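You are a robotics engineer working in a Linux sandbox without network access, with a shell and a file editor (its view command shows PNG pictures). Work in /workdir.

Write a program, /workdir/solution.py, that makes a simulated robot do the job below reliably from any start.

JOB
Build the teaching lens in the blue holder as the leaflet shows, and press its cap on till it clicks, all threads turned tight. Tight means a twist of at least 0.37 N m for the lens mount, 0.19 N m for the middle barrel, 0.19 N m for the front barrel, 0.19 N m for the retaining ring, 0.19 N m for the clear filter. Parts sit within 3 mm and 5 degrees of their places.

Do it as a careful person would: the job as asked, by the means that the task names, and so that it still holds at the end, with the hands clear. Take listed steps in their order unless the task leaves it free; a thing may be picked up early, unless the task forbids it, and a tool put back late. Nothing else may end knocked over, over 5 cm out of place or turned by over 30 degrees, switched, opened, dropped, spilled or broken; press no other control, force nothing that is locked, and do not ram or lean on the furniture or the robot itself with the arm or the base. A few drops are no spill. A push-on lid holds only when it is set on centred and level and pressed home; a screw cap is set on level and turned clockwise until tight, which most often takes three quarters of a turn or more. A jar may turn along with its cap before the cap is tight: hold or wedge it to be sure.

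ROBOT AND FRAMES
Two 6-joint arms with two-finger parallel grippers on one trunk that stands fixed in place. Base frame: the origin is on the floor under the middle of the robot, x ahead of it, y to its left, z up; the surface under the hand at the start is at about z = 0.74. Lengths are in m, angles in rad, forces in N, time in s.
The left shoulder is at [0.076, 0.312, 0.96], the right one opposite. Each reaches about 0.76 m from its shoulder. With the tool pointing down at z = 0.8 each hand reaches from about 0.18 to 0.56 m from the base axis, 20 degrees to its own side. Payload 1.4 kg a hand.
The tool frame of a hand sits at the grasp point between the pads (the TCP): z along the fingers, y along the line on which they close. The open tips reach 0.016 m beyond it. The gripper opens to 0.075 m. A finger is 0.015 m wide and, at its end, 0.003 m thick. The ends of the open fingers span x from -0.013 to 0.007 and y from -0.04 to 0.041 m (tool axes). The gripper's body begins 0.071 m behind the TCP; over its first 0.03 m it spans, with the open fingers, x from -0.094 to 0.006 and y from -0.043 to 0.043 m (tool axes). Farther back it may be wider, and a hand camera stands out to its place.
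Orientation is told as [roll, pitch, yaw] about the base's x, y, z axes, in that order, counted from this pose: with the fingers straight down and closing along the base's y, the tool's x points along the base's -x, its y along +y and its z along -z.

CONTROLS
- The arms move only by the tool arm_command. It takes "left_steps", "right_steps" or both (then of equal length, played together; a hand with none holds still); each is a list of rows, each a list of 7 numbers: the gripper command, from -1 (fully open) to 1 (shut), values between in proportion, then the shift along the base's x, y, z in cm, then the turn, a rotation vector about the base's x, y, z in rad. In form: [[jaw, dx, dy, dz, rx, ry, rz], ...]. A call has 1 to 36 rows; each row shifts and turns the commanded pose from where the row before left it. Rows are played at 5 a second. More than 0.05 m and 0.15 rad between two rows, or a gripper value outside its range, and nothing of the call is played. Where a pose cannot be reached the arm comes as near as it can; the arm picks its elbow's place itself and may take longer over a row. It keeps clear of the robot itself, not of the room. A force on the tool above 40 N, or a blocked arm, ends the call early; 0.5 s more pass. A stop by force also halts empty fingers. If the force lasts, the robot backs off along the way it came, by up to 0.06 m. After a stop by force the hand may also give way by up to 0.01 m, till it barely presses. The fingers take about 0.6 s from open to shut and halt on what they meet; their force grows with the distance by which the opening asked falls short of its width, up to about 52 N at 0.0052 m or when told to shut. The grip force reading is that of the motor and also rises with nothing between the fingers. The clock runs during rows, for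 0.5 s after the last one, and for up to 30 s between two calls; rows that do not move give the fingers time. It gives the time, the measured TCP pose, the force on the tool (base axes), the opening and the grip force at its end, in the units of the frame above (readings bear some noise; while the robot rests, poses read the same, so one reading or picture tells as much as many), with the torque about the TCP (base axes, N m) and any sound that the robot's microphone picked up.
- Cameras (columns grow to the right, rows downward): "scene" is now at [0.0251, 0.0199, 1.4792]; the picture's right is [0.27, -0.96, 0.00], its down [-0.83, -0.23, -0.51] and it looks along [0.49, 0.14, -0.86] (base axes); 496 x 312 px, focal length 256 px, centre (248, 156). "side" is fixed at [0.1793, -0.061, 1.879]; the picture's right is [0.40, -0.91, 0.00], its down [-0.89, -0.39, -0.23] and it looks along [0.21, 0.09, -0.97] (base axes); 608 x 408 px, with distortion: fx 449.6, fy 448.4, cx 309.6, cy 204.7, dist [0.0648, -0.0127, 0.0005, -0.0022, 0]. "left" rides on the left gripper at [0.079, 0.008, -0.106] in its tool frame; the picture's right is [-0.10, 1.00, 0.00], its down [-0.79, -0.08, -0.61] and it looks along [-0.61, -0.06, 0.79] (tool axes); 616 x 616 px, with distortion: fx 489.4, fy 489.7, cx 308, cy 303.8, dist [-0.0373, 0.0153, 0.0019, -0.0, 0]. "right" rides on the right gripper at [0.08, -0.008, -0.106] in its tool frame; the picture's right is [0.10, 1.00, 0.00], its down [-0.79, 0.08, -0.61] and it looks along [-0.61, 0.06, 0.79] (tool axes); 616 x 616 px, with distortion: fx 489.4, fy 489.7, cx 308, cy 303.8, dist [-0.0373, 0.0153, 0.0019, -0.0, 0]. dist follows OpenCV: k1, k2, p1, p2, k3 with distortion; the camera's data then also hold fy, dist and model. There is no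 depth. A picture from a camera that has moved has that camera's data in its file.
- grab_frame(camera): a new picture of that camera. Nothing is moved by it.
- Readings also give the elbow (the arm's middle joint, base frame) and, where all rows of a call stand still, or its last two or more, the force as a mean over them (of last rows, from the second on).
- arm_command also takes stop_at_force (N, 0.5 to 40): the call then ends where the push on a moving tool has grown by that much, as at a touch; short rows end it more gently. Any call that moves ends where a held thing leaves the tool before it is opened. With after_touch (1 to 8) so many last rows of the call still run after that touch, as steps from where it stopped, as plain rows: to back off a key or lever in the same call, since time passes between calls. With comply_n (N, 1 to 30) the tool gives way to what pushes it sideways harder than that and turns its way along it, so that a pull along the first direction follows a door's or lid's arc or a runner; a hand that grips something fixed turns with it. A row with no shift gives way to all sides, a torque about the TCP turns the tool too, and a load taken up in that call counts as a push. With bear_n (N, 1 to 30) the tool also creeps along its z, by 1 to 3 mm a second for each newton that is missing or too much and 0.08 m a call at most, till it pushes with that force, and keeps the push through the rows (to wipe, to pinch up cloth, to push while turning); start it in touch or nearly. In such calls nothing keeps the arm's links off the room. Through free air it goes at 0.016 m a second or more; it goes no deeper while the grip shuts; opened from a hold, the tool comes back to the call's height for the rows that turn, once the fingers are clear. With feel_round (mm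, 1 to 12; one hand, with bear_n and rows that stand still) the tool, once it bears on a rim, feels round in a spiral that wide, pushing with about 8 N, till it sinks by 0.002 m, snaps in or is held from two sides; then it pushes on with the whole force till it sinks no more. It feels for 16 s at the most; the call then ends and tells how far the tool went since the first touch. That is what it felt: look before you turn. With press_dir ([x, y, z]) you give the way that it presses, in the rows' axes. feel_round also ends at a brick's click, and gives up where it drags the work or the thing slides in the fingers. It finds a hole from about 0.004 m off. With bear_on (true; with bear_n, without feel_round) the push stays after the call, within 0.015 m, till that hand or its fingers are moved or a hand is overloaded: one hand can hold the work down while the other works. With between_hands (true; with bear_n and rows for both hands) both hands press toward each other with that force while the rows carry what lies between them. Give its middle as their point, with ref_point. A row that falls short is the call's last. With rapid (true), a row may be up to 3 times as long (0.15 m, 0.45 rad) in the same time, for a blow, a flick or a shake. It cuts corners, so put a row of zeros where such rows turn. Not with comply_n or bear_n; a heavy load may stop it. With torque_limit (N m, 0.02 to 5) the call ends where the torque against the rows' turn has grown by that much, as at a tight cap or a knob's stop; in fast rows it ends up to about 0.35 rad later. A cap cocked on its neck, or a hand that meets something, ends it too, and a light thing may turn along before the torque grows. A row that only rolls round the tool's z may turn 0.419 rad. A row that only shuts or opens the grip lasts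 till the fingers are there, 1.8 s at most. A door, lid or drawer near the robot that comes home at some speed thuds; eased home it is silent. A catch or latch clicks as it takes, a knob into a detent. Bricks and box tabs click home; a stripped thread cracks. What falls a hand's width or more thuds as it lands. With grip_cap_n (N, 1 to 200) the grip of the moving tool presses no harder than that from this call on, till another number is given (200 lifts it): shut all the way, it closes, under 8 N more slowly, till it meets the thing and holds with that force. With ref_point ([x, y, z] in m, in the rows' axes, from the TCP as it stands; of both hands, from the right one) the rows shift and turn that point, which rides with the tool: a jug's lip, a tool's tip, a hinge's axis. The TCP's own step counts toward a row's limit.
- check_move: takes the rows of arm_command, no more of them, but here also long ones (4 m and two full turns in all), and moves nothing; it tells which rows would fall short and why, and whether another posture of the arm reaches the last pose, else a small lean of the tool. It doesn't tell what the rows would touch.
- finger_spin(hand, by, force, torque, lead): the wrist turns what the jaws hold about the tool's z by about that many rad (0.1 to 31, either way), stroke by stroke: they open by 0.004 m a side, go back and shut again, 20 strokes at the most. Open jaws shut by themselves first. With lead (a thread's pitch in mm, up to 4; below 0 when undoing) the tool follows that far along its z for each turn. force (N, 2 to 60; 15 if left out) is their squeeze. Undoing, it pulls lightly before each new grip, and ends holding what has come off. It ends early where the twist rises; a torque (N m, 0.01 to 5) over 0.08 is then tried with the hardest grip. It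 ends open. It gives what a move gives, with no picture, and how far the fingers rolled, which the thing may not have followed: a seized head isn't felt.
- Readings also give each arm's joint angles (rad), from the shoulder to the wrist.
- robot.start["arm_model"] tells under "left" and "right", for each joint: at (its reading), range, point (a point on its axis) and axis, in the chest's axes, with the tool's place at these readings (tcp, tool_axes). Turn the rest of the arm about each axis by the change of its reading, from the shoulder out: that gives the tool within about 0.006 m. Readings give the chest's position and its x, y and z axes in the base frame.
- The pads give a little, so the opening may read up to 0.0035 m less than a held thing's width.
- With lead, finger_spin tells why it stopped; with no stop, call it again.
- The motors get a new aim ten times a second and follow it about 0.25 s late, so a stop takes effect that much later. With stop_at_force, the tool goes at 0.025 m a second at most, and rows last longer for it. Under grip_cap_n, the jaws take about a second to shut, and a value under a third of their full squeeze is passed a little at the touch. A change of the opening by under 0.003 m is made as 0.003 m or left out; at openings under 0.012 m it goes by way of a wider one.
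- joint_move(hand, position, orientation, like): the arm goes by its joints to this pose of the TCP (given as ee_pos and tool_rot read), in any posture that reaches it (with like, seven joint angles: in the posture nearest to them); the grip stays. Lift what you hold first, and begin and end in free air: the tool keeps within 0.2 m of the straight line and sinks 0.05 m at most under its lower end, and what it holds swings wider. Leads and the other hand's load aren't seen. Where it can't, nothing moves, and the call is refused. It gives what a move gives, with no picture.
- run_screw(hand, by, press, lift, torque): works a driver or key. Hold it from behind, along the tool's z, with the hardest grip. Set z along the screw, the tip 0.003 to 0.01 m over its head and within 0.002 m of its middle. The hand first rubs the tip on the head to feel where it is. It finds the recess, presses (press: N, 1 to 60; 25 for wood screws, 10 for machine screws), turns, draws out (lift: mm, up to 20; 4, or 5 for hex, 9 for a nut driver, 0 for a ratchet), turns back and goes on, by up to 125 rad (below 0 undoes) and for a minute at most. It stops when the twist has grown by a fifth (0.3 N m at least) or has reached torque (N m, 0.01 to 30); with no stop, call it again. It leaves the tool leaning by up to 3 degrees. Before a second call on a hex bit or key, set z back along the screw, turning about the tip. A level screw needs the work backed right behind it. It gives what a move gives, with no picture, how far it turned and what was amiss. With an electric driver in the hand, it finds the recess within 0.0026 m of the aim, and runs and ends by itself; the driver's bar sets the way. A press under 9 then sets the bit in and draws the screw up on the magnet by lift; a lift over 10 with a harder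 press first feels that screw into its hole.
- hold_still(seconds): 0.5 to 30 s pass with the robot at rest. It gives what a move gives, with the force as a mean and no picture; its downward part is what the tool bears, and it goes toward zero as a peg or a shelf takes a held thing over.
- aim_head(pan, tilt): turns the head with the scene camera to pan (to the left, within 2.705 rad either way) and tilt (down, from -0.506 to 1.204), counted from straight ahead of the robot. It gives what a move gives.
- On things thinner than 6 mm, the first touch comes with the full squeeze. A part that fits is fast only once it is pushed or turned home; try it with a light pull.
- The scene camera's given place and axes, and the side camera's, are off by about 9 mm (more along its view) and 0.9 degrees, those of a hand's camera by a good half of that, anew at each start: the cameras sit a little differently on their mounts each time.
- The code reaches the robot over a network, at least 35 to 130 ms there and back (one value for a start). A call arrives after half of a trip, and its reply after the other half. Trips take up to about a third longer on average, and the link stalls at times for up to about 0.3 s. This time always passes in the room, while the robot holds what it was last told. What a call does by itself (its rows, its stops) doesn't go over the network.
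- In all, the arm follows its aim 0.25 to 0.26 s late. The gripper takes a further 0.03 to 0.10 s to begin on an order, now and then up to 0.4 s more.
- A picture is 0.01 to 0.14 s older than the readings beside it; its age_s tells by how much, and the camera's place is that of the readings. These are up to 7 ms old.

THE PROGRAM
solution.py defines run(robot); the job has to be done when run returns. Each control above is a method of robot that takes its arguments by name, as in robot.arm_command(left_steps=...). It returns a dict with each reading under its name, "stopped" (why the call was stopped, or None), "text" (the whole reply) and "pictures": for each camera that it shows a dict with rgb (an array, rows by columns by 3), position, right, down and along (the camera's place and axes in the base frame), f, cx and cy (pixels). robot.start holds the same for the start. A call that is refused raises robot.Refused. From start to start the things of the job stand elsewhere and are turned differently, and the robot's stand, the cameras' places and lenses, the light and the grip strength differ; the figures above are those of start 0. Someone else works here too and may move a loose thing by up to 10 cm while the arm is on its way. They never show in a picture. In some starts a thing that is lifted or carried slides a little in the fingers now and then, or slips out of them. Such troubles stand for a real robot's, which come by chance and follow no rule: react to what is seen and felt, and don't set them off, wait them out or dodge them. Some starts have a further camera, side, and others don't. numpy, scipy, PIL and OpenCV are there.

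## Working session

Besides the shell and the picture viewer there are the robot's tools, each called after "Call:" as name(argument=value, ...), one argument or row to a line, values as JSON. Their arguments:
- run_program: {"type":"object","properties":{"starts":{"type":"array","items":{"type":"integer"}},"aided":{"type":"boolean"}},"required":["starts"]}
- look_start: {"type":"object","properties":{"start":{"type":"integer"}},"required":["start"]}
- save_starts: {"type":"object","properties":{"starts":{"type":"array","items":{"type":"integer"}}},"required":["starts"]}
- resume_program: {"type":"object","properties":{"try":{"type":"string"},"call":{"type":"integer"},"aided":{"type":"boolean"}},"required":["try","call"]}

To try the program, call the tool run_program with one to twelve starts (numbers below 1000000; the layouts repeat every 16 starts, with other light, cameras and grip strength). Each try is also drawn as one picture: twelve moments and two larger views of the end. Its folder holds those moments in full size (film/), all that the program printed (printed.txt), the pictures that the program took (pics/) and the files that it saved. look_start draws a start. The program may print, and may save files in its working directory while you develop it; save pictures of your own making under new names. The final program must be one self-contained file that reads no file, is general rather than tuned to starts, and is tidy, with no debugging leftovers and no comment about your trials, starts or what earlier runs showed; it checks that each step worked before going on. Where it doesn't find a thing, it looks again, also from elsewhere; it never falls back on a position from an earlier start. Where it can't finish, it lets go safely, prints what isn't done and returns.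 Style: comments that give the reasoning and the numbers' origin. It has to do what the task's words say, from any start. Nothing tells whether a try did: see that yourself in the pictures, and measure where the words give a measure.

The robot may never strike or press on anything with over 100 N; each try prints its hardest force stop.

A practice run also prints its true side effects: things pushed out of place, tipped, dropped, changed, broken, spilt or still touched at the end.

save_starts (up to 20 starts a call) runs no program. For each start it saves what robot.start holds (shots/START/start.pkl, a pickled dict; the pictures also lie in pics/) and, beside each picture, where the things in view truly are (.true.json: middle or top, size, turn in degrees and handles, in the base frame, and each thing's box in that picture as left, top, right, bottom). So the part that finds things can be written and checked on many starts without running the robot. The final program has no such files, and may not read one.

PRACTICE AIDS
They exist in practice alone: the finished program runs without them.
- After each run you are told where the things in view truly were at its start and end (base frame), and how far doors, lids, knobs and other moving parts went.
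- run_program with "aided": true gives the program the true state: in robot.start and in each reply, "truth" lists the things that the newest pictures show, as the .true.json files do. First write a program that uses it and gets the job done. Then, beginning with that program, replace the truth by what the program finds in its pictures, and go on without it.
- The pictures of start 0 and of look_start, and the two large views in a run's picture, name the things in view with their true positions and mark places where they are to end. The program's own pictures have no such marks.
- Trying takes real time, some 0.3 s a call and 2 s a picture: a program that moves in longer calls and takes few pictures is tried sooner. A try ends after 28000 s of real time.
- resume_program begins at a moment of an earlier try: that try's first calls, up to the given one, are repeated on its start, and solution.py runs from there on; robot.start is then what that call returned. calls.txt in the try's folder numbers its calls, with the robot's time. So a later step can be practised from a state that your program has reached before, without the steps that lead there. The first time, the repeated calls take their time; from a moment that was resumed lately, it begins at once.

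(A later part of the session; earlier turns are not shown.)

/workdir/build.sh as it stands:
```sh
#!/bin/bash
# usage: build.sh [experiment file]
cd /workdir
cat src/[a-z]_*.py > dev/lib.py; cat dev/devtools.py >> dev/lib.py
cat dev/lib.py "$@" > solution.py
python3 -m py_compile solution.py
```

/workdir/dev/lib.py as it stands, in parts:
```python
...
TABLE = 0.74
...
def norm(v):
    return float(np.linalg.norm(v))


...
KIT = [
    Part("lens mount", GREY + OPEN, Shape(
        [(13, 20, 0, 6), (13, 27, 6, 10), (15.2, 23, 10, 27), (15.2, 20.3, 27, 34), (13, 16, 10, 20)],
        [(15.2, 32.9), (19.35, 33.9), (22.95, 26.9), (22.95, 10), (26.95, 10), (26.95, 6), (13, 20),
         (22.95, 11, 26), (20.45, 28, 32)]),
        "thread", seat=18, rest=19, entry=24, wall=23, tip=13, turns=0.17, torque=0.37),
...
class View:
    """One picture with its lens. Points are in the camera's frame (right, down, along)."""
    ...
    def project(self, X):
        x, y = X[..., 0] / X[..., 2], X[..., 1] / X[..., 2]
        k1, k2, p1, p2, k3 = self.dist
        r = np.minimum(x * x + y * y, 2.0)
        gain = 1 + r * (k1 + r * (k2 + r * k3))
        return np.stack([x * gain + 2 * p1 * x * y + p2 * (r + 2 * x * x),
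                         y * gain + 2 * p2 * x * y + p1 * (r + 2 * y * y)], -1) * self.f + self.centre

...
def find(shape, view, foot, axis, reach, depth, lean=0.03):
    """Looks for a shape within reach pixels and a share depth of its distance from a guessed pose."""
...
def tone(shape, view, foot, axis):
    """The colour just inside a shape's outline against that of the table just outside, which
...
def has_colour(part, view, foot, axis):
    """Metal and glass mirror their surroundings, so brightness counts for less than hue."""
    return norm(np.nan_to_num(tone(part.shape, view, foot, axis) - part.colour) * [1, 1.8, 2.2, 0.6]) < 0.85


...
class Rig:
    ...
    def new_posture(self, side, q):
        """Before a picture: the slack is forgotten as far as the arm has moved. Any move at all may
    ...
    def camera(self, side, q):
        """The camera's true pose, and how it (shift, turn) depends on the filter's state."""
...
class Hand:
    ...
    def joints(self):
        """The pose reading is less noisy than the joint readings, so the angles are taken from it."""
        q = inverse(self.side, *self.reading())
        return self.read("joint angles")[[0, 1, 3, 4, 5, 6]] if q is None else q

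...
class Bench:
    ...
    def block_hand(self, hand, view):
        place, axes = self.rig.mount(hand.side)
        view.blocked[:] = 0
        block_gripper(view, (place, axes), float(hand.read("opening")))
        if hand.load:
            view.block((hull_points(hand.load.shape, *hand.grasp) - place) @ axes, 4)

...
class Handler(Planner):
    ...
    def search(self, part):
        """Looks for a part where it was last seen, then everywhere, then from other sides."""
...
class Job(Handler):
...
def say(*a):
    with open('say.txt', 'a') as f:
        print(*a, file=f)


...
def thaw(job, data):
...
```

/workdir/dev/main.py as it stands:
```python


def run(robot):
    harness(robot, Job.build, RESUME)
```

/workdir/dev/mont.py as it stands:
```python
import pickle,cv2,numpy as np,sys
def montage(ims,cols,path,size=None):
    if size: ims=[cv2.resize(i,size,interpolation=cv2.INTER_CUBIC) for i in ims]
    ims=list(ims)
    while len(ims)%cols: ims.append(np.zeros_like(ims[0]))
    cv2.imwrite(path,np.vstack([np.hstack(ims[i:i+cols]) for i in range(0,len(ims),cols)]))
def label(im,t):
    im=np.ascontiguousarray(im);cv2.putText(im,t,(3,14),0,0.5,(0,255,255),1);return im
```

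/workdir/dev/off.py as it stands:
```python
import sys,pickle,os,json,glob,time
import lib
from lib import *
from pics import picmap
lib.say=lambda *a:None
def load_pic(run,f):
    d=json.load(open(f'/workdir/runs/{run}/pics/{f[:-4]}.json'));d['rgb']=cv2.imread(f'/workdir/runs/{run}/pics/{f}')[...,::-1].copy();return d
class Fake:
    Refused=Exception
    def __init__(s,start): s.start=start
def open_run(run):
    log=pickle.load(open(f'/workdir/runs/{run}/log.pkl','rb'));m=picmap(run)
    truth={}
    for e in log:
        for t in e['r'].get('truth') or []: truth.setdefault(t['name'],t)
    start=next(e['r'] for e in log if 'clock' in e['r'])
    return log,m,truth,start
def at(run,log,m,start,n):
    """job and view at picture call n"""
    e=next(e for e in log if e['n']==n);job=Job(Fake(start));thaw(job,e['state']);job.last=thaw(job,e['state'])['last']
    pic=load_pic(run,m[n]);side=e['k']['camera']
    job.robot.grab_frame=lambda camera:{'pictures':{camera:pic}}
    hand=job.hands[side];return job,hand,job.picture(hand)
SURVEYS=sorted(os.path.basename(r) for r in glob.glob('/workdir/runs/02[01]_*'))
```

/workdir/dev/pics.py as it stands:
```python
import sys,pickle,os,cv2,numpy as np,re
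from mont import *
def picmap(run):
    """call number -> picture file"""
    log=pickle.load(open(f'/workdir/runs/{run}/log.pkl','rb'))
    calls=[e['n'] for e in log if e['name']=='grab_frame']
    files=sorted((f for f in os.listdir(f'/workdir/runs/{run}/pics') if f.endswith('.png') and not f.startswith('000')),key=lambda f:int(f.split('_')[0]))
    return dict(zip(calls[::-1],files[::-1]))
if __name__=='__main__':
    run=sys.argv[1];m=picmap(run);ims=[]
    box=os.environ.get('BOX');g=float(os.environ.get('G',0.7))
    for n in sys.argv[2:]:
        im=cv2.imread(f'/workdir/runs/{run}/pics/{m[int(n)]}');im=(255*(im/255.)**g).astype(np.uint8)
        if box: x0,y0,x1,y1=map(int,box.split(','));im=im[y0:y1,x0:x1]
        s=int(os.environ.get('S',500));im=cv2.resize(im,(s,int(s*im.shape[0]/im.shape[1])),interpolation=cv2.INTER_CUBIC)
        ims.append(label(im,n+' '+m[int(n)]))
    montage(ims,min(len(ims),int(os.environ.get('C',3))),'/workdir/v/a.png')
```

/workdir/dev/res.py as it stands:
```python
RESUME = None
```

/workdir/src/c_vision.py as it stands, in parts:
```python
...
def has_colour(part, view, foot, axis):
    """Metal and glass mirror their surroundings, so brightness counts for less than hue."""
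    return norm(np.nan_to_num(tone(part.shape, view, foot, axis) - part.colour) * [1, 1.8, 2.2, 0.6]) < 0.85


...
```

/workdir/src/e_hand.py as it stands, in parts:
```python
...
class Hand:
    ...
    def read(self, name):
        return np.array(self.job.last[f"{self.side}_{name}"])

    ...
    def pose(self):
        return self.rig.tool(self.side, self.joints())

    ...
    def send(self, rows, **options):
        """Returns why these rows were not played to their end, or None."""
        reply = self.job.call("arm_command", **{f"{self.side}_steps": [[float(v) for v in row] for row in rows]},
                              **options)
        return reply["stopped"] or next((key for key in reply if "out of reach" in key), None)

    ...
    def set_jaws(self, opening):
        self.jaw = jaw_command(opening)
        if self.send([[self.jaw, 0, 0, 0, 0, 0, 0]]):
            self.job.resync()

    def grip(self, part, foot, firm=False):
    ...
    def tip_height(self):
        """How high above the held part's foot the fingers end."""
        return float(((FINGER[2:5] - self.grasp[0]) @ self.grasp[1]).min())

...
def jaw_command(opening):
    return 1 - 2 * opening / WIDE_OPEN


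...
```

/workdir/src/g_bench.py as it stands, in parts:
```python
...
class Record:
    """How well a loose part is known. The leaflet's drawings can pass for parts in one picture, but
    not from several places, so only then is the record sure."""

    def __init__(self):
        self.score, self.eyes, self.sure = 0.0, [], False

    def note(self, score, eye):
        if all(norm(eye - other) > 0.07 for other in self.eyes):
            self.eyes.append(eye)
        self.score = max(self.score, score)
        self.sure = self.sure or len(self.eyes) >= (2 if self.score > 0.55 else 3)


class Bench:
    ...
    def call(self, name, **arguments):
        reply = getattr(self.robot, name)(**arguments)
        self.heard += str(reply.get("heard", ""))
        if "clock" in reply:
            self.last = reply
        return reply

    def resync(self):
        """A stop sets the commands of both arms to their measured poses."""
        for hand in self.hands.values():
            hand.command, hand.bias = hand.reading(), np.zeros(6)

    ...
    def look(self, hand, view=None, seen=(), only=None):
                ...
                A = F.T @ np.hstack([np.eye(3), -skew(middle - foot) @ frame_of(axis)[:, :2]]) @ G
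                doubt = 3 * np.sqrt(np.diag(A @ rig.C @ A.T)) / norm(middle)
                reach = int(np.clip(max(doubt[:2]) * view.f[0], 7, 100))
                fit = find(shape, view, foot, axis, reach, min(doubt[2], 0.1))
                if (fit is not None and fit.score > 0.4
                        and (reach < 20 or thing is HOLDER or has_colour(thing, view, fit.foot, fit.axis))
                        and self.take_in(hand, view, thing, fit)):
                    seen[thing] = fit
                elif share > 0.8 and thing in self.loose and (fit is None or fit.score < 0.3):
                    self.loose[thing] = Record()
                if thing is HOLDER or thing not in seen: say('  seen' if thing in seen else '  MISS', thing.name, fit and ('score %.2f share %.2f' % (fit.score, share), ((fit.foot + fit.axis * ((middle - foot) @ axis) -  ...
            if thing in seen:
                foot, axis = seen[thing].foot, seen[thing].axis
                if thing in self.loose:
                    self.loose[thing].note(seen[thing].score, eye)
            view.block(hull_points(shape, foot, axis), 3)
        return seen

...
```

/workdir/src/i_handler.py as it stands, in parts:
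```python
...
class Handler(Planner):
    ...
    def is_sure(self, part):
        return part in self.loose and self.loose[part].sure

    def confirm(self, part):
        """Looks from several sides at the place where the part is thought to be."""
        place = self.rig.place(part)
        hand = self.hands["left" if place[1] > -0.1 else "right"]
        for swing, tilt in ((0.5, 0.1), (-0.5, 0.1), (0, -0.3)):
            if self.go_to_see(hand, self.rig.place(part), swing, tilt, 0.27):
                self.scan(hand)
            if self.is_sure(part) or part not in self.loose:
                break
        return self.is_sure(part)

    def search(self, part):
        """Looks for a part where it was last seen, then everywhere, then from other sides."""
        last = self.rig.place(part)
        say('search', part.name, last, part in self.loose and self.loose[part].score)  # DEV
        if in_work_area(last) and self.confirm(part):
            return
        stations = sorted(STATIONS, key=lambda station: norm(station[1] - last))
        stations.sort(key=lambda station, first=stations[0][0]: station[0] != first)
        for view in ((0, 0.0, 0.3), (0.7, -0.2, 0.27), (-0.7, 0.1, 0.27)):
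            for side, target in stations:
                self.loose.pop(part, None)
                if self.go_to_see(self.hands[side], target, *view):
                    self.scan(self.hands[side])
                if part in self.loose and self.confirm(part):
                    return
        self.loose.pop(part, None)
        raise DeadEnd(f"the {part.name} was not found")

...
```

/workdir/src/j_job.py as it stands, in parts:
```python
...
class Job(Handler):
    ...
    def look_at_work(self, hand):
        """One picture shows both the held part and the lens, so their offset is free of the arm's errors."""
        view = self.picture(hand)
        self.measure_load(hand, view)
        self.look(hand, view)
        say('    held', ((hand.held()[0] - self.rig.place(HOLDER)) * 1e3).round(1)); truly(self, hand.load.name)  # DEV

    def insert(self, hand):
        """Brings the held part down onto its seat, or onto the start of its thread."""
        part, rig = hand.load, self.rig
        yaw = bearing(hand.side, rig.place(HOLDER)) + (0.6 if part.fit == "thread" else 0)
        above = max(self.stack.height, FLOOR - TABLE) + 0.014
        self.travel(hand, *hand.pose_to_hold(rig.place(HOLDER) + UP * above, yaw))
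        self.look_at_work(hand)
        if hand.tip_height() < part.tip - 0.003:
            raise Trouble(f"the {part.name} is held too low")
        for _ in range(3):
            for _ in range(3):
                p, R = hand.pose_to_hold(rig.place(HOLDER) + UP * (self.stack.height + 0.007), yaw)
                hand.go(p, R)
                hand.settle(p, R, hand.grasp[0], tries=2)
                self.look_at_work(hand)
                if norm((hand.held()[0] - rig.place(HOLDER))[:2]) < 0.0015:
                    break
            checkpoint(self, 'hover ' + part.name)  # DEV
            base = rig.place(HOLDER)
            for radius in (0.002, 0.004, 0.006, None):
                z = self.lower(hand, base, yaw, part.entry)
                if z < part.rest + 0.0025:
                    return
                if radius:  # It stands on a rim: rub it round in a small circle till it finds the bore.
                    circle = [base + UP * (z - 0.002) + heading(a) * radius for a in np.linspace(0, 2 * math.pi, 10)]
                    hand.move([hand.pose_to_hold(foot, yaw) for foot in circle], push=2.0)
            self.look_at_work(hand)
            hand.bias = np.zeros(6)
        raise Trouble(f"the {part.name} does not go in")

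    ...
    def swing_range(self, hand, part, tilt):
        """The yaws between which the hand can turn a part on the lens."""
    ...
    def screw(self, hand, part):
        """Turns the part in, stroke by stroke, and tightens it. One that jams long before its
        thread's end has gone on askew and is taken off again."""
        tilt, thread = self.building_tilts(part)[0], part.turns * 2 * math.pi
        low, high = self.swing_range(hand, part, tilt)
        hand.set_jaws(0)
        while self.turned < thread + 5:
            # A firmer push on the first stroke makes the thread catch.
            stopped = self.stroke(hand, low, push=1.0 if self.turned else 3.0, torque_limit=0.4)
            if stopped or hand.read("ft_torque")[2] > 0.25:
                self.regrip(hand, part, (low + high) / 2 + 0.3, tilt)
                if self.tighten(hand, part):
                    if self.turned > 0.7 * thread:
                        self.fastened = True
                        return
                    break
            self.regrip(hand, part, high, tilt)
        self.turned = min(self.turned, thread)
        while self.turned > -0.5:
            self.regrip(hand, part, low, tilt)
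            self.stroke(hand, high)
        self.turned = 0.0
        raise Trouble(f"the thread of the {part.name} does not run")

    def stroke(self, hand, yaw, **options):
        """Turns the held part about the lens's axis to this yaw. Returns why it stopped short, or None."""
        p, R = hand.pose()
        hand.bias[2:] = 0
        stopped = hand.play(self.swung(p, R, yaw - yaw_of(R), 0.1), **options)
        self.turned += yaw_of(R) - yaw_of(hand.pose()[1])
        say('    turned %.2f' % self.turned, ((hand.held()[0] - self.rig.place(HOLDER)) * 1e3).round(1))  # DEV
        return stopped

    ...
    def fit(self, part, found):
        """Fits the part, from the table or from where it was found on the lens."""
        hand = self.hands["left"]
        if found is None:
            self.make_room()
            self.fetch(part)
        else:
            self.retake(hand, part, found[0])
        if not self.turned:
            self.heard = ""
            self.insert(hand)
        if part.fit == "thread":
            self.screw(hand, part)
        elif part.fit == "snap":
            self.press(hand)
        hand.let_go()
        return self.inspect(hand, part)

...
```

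```bash
cd /workdir/dev; cat > t53.py <<'E'
from off import *
import re
res={}
for r in sorted(glob.glob('/workdir/runs/03[12]_*')):
    run=os.path.basename(r)
    q=next((re.match(r'== CHECKPOINT (\d+) built',l) for l in open(r+'/say.txt') if 'built lens mount' in l),None)
    if not q: continue
    log,m,truth,start=open_run(run)
    job=Job(Fake(start));thaw(job,pickle.load(open(f'{r}/state_{q[1]}.pkl','rb'))[0])
    for p,rec in job.loose.items():
        if rec.score: res.setdefault(p.name,[]).append(rec.score)
    # slides
    n=0;last=''
    for l in open(r+'/say.txt'):
        if l[0]=='#':
            n=int(re.match(r'#(\d+)',l)[1])
            if 'rows' in l: last=re.search(r'rows \d+',l)[0]
        q=re.match(r"  load (.*) \('score ([\d.]+)', (\d), \[(.*?)\], \[(.*?)\]",l)
        if q and float(q[2])>0.45 and (max(abs(float(x)) for x in q[4].split(','))>2.5 or max(abs(float(x)) for x in q[5].split(','))>3): print(run,n,last,*q.groups())
for k,v in res.items(): print(k,np.round(sorted(v)[:6],2))
E
python3 t53.py; cd ..; W=90 ./show.py 032_start122 66 80 -v | cut -c1-200
```

```text
031_start6 708 rows 18 retaining ring 0.62 1 1.6, 0.1, 4.7 -0.3, 0.2, 0.1
032_start112 107 rows 4 front cap 0.86 1 -2.8, -0.1, -1.4 -0.1, -0.7, 0.0
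032_start121 820 rows 3 large lens cell 0.55 1 0.5, 0.3, 4.2 -1.0, -1.9, 0.4
032_start121 825 rows 2 large lens cell 0.54 1 0.6, -0.4, -4.8 1.4, -0.3, -0.6
032_start121 1115 rows 16 front cap 0.61 1 -3.6, 0.1, 1.6 -1.7, -3.5, 0.7
032_start122 530 rows 3 iris unit 0.84 4 0.6, 1.4, -3.9 -0.2, -14.8, -0.0
032_start124 768 rows 17 retaining ring 0.51 4 2.7, 0.0, 5.3 -0.0, 0.8, 0.0
032_start124 987 rows 16 front cap 0.64 1 -2.7, -0.1, 2.4 -0.3, -1.9, 0.2
032_start126 403 rows 14 aperture ring 0.57 4 1.5, 0.2, 6.9 0.2, -2.8, -0.1
front barrel [0.65 0.69 0.7  0.71 0.73 0.73]
retaining ring [0.64 0.66 0.66 0.67 0.68 0.69]
flat lens cell [0.5  0.65 0.71 0.75 0.76 0.78]
small lens cell [0.78 0.81 0.83 0.83 0.86 0.87]
focus ring [0.74 0.74 0.77 0.78 0.79 0.8 ]
large lens cell [0.79 0.8  0.82 0.82 0.84 0.84]
aperture ring [0.77 0.81 0.83 0.85 0.86 0.87]
middle barrel [0.61 0.66 0.69 0.69 0.69 0.71]
iris unit [0.85 0.87 0.87 0.89 0.89 0.9 ]
front cap [0.62 0.66 0.68 0.74 0.76 0.78]
clear filter [0.56 0.62 0.64 0.65 0.67 0.69]
032_start122 
#66r |seen holder (0.58 1.00,[0.8,1.3,-0.2])
#67 r 3 p [0.4457 0.1277 0.8607] yaw 0.26 F [-2.27,-2.21,-0.07] Tz -0.04 op 0.075 0.0 
#69r |seen holder (0.59 1.00,[-2.5,0.2,0.5])
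#70 r 8 p [0.486 0.1129 0.8327] yaw 0.87 F [-0.57,-0.94,0.4] Tz 0.0 op 0.075 0.2 
#72r |seen holder (0.59 1.00,[0.0,-0.6,-0.8])
#73 r 14 p [ 0.5227 -0.2016 0.9337] yaw 0.22 F [-1.8,-0.28,-0.74] Tz -0.02 op 0.075 0.0 
#75r |NEW small  0.78 [ 0.688 -0.217 0.739] 
#76 r 6 p [ 0.4355 -0.1895 0.9534] yaw 0.28 F [-0.33,-0.32,-0.55] Tz 0.03 op 0.075 0.0 
#78r |NEW retaining ring 0.68 [ 0.561 -0.211 0.74 ] 
#79 r 6 p [ 0.3255 -0.1795 0.9562] yaw 0.43 F [1.16,0.68,0.0] Tz 0.02 op 0.075 0.1 
```

```bash
cd /workdir/dev; S=400 C=3 python3 pics.py 032_start122 81 84 179; cat > t54.py <<'E'
from off import *
run=sys.argv[1];n=int(sys.argv[2]);name=sys.argv[3]
log,m,truth,start=open_run(run)
e=next(e for e in log if e['n']==n);job=Job(Fake(start));job.last=thaw(job,e['state'])['last'];hand=job.hands[e['k']['camera']]
view=View(load_pic(run,m[n]));view.q=hand.joints();job.rig.new_posture(hand.side,view.q);job.block_hand(hand,view)
eye,axes,_=job.rig.camera(hand.side,view.q)
part=next(p for p in KIT if p.name==name);foot=axes.T@(np.r_[truth[name]['centre'][:2],TABLE]-eye)
px=view.project(foot+axes[2]*part.shape.height/2);print('pixel',px,norm(foot))
edges=np.linalg.norm(view.directions,axis=2)
busy=cv2.GaussianBlur(cv2.resize(edges*(view.blocked==0),None,fx=0.25,fy=0.25,interpolation=cv2.INTER_AREA),(0,0),3);c,r=(px/4).astype(int);print('busy',busy[max(r-6,0):r+6,c-6:c+6].max())
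for p in KIT:
    f=find(p.shape,view,foot,axes[2],30,0.0)
    if f and f.score>0.35: print(p.name,'%.2f ev %.0f share %.2f'%(f.score,f.evidence,f.share),tone(p.shape,view,f.foot,f.axis).round(2),has_colour(p,view,f.foot,f.axis))
E
python3 t54.py 032_start122 81 "flat lens cell"
```

```text
pixel [336.7005  97.5585] 0.3368200273229771
busy 0.85612774
small lens cell 0.60 ev 28 share 1.00 [-1.05 -0.03 -0.06 -0.45] False
iris unit 0.62 ev 34 share 1.00 [ 0.25 -0.   -0.04 -0.77] False
flat lens cell 0.86 ev 67 share 1.00 [ 0.29 -0.   -0.03 -0.78] False
large lens cell 0.44 ev 13 share 1.00 [-0.16  0.   -0.01 -1.65] False
```

View /workdir/v/a.png

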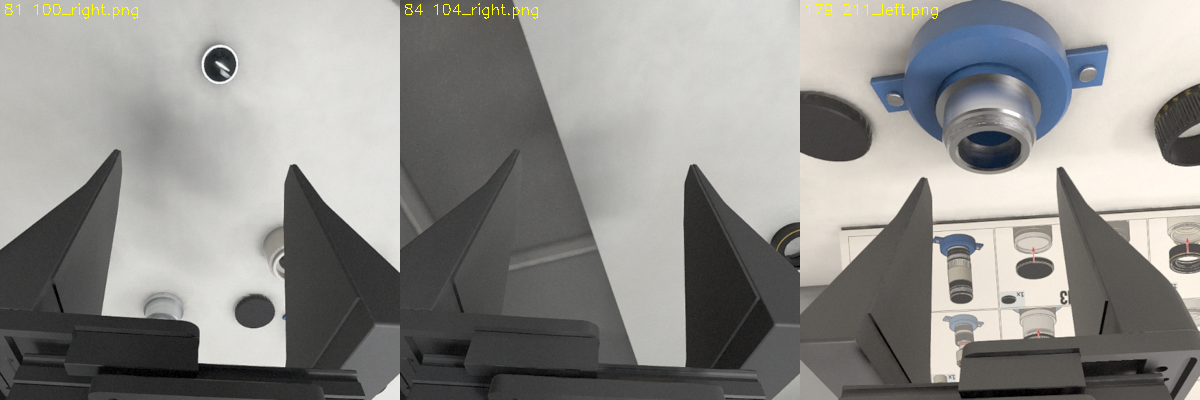

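```bash
cd /workdir; export OMP_NUM_THREADS=1 OPENBLAS_NUM_THREADS=1; cat dev/t45.py; (cd dev; time python3 t45.py 2>&1 | tail -15)
python3 - <<'E'
def sub(f,a,b):
    s=open(f).read();assert s.count(a)==1,(f,a,s.count(a));open(f,'w').write(s.replace(a,b))
sub('src/c_vision.py','''    """Metal and glass mirror their surroundings, so brightness counts for less than hue."""
    return norm(np.nan_to_num(tone(part.shape, view, foot, axis) - part.colour) * [1, 1.8, 2.2, 0.6]) < 0.85
''','''    """Metal and glass mirror their surroundings, so brightness counts for less than hue. From straight
    above, a bare rim mirrors the lamp and outshines the table."""
    colour = np.minimum(tone(part.shape, view, foot, axis), [-0.2, 9, 9, 9])
    return norm(np.nan_to_num(colour - part.colour) * [1, 1.8, 2.2, 0.6]) < 0.85
''')
sub('src/g_bench.py','''        self.sure = self.sure or len(self.eyes) >= (2 if self.score > 0.55 else 3)
''','''        self.sure = self.sure or len(self.eyes) > 1 and self.score > 0.55
''')
sub('src/g_bench.py','''    """How well a loose part is known. The leaflet's drawings can pass for parts in one picture, but
    not from several places, so only then is the record sure."""''','''    """How well a loose part is known. The leaflet's drawings can pass for parts, but only poorly or
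    from one place, so a record is sure when the part has fitted well and from two places."""''')
sub('src/g_bench.py','''                elif share > 0.8 and thing in self.loose and (fit is None or fit.score < 0.3):
''','''                elif share > 0.8 and thing in self.loose and (not fit or fit.score < 0.3 or self.loose[thing].score < 0.6):
''')
sub('src/e_hand.py','''        self.jaw = jaw_command(opening)
        if self.send([[self.jaw, 0, 0, 0, 0, 0, 0]]):
            self.job.resync()
''','''        """On rubber the fingers overshoot and come back, which stops the call as if the part were lost."""
        self.jaw = jaw_command(opening)
        if self.send([[self.jaw, 0, 0, 0, 0, 0, 0]]):
            self.job.call("hold_still", seconds=0.5)
            self.job.resync()
''')
sub('src/j_job.py','''        self.look_at_work(hand)
        if hand.tip_height()''','''        if not part.soft:  # In the light grip, a part that meets a rim would swivel and wedge.
            hand.set_jaws(0)
        self.look_at_work(hand)
        if hand.tip_height()''')
sub('src/j_job.py','''        low, high = self.swing_range(hand, part, tilt)
        hand.set_jaws(0)
''','''        low, high = self.swing_range(hand, part, tilt)
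''')
sub('src/j_job.py','''        hand.set_jaws(0)
        p, R = hand.pose()
        for force''','''        p, R = hand.pose()
        for force''')
sub('src/j_job.py','''            self.insert(hand)
        if part.fit == "thread":
''','''            self.insert(hand)
        else:
            hand.set_jaws(0)
        if part.fit == "thread":
''')
E
./build.sh dev/res.py dev/main.py; cd dev;  python3 t45.py 2>&1 | tail -15
```

```text
from off import *
def work(run):
    log,m,truth,start=open_run(run);out=[];ghosts=[]
    pics=[(i,e) for i,e in enumerate(log) if e['name']=='grab_frame' and e['k']['camera']!='scene']
    job=Job(Fake(start));rig=job.rig;rig.__dict__.update(pickle.load(open('rig_%s.pkl'%run,'rb')))
    for i,e in pics:
        mine=[x for _,x in pics if x['k']['camera']==e['k']['camera']]
        if [x['n'] for x in mine].index(e['n'])<len(mine)-(12 if e['k']['camera']=='left' else 9): continue
        hand=job.hands[e['k']['camera']];pic=load_pic(run,m[e['n']]);job.last=log[i-1]['r'];job.robot.grab_frame=lambda camera:{'pictures':{camera:pic}}
        view=job.picture(hand);job.block_hand(hand,view);view.block(hull_points(job.stack,*rig.expect(hand.side,view.q,HOLDER)[:2]),4)
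        eye,axes,_=rig.camera(hand.side,view.q);vis={}
        for p in KIT:
            foot,axis,_=rig.expect(hand.side,view.q,p)
            if foot[2]>0.05 and norm(foot)<0.44 and edge_points(p.shape,view,foot,axis)[4]>0.9:
                f=find(p.shape,view,foot,axis,8,0.02);vis[p]=(norm(foot),f and f.score,f and tone(p.shape,view,f.foot,f.axis),f and has_colour(p,view,f.foot,f.axis),view.project(foot))
        got={}
        for p,f in list(sightings(KIT,view,(eye,axes),0.03)):
            foot=eye+axes@f.foot;d=norm((foot-rig.place(p))[:2])
            if d<0.02: got[p]=(f.score,foot[2]-TABLE,d)
            else:
                near=min(KIT,key=lambda o:norm((foot-rig.place(o))[:2]))
                ghosts.append((run,e['n'],p.name,f.score,foot,near.name if norm((foot-rig.place(near))[:2])<0.03 else 'ghost',norm(between(axes[2],f.axis))))
        out+=[(run,e['n'],p.name,*v,got.get(p)) for p,v in vis.items()]
    return out,ghosts
if __name__=='__main__':
    from multiprocessing import Pool
    cv2.setNumThreads(1);R=Pool(2).map(work,SURVEYS[::int(sys.argv[1])]);pickle.dump(R,open('t45.pkl','wb'))
    A=[x for r in R for x in r[0]];G=[x for r in R for x in r[1]]
    for p in KIT:
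        a=[x for x in A if x[2]==p.name];print('%-16s'%p.name,'vis',len(a),'found',sum(x[-1] is not None for x in a),'score',np.percentile([x[4] or 0 for x in a],[0,10,50]).round(2),'colour ok',sum(bool(x[6]) for x in a),'dz',np.percentile([x[-1][1]*1e3 for x in a if x[-1]],[0,10,50,90,100]).round(0))
    print('ghosts',sum(g[5]=='ghost' for g in G),np.sort([g[3] for g in G if g[5]=='ghost']).round(2))
    for g in G:
        if g[5]!='ghost': print(g[0],g[1],g[2],'%.2f'%g[3],'is',g[5])
Traceback (most recent call last):
  File "/workdir/dev/t45.py", line 27, in <module>
    cv2.setNumThreads(1);R=Pool(2).map(work,SURVEYS[::int(sys.argv[1])]);pickle.dump(R,open('t45.pkl','wb'))
                                                          ~~~~~~~~^^^
IndexError: list index out of range
Traceback (most recent call last):
  File "/workdir/dev/t45.py", line 27, in <module>
    cv2.setNumThreads(1);R=Pool(2).map(work,SURVEYS[::int(sys.argv[1])]);pickle.dump(R,open('t45.pkl','wb'))
                                                          ~~~~~~~~^^^
IndexError: list index out of range
real	0m0.391s
user	0m0.356s
sys	0m0.038s
```

```bash
cd /workdir/dev; export OMP_NUM_THREADS=1 OPENBLAS_NUM_THREADS=1; sed -i 's/,(eye,axes),0.03)/,(eye,axes))/; s/view=job.picture(hand);/view=View(pic);view.q=hand.joints();rig.new_posture(hand.side,view.q);/' t45.py; time python3 t45.py 2 2>&1 | cut -c1-200 | tail -32
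```

```text
lens mount       vis 18 found 18 score [0.69 0.7  0.78] colour ok 18 dz [-1. -1. -0.  1.  1.]
small lens cell  vis 21 found 20 score [0.7  0.71 0.81] colour ok 20 dz [-4. -3. -1.  1.  4.]
aperture ring    vis 11 found 11 score [0.79 0.82 0.84] colour ok 11 dz [-2. -1. -0.  1.  1.]
middle barrel    vis 23 found 23 score [0.6  0.64 0.7 ] colour ok 23 dz [-3. -1.  1.  1.  2.]
iris unit        vis 17 found 17 score [0.82 0.83 0.87] colour ok 17 dz [-3. -2. -1.  1.  1.]
flat lens cell   vis 22 found 22 score [0.54 0.56 0.74] colour ok 22 dz [-3. -2. -1.  1.  4.]
focus ring       vis 16 found 16 score [0.7  0.73 0.78] colour ok 16 dz [-1. -1. -0.  1.  1.]
front barrel     vis 28 found 28 score [0.6  0.62 0.66] colour ok 28 dz [-1. -0.  0.  1.  2.]
large lens cell  vis 19 found 19 score [0.67 0.74 0.84] colour ok 19 dz [-3. -2. -1.  2.  2.]
retaining ring   vis 17 found 15 score [0.55 0.59 0.66] colour ok 17 dz [-2. -1. -0.  1.  1.]
clear filter     vis 20 found 19 score [0.37 0.46 0.55] colour ok 20 dz [-2. -2.  1.  8.  9.]
front cap        vis 16 found 14 score [0.64 0.65 0.72] colour ok 16 dz [-3. -1.  1.  3.  4.]
ghosts 18 [0.42 0.43 0.43 0.43 0.43 0.44 0.44 0.45 0.45 0.46 0.46 0.47 0.47 0.47 0.48 0.49 0.52 0.55]
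020_start96 31 front barrel 0.48 is retaining ring
020_start96 54 aperture ring 0.48 is front cap
021_start104 31 front barrel 0.45 is retaining ring
021_start104 33 front cap 0.61 is retaining ring
021_start108 17 flat lens cell 0.46 is focus ring
021_start108 19 flat lens cell 0.46 is small lens cell
021_start108 50 front cap 0.52 is retaining ring
real	1m41.094s
user	3m12.033s
sys	0m0.352s
```

```bash
cd /workdir; python3 - <<'E'
def sub(f,a,b):
    s=open(f).read();assert s.count(a)==1,(f,a,s.count(a));open(f,'w').write(s.replace(a,b))
f='src/i_handler.py'
sub(f,'''    def confirm(self, part):
        """Looks from several sides at the place where the part is thought to be."""
''','''    def confirm(self, part, lenient=False):
        """Looks from several sides at the place where the part is thought to be. If lenient, a poor
        fit will do that shows in all of them."""
''')
sub(f,'''                break
        return self.is_sure(part)
''','''                break
        else:
            self.loose[part].sure = lenient and len(self.loose[part].eyes) > 2
        return self.is_sure(part)
''')
sub(f,'''        for view in ((0, 0.0, 0.3), (0.7, -0.2, 0.27), (-0.7, 0.1, 0.27)):
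''','''        for sweep, view in enumerate(((0, 0.0, 0.3), (0.7, -0.2, 0.27), (-0.7, 0.1, 0.27))):
''')
sub(f,'''self.confirm(part):
                    return
''','''self.confirm(part, lenient=sweep == 2):
                    return
''')
E
./build.sh dev/res.py dev/main.py
```

```text
(no output)
```

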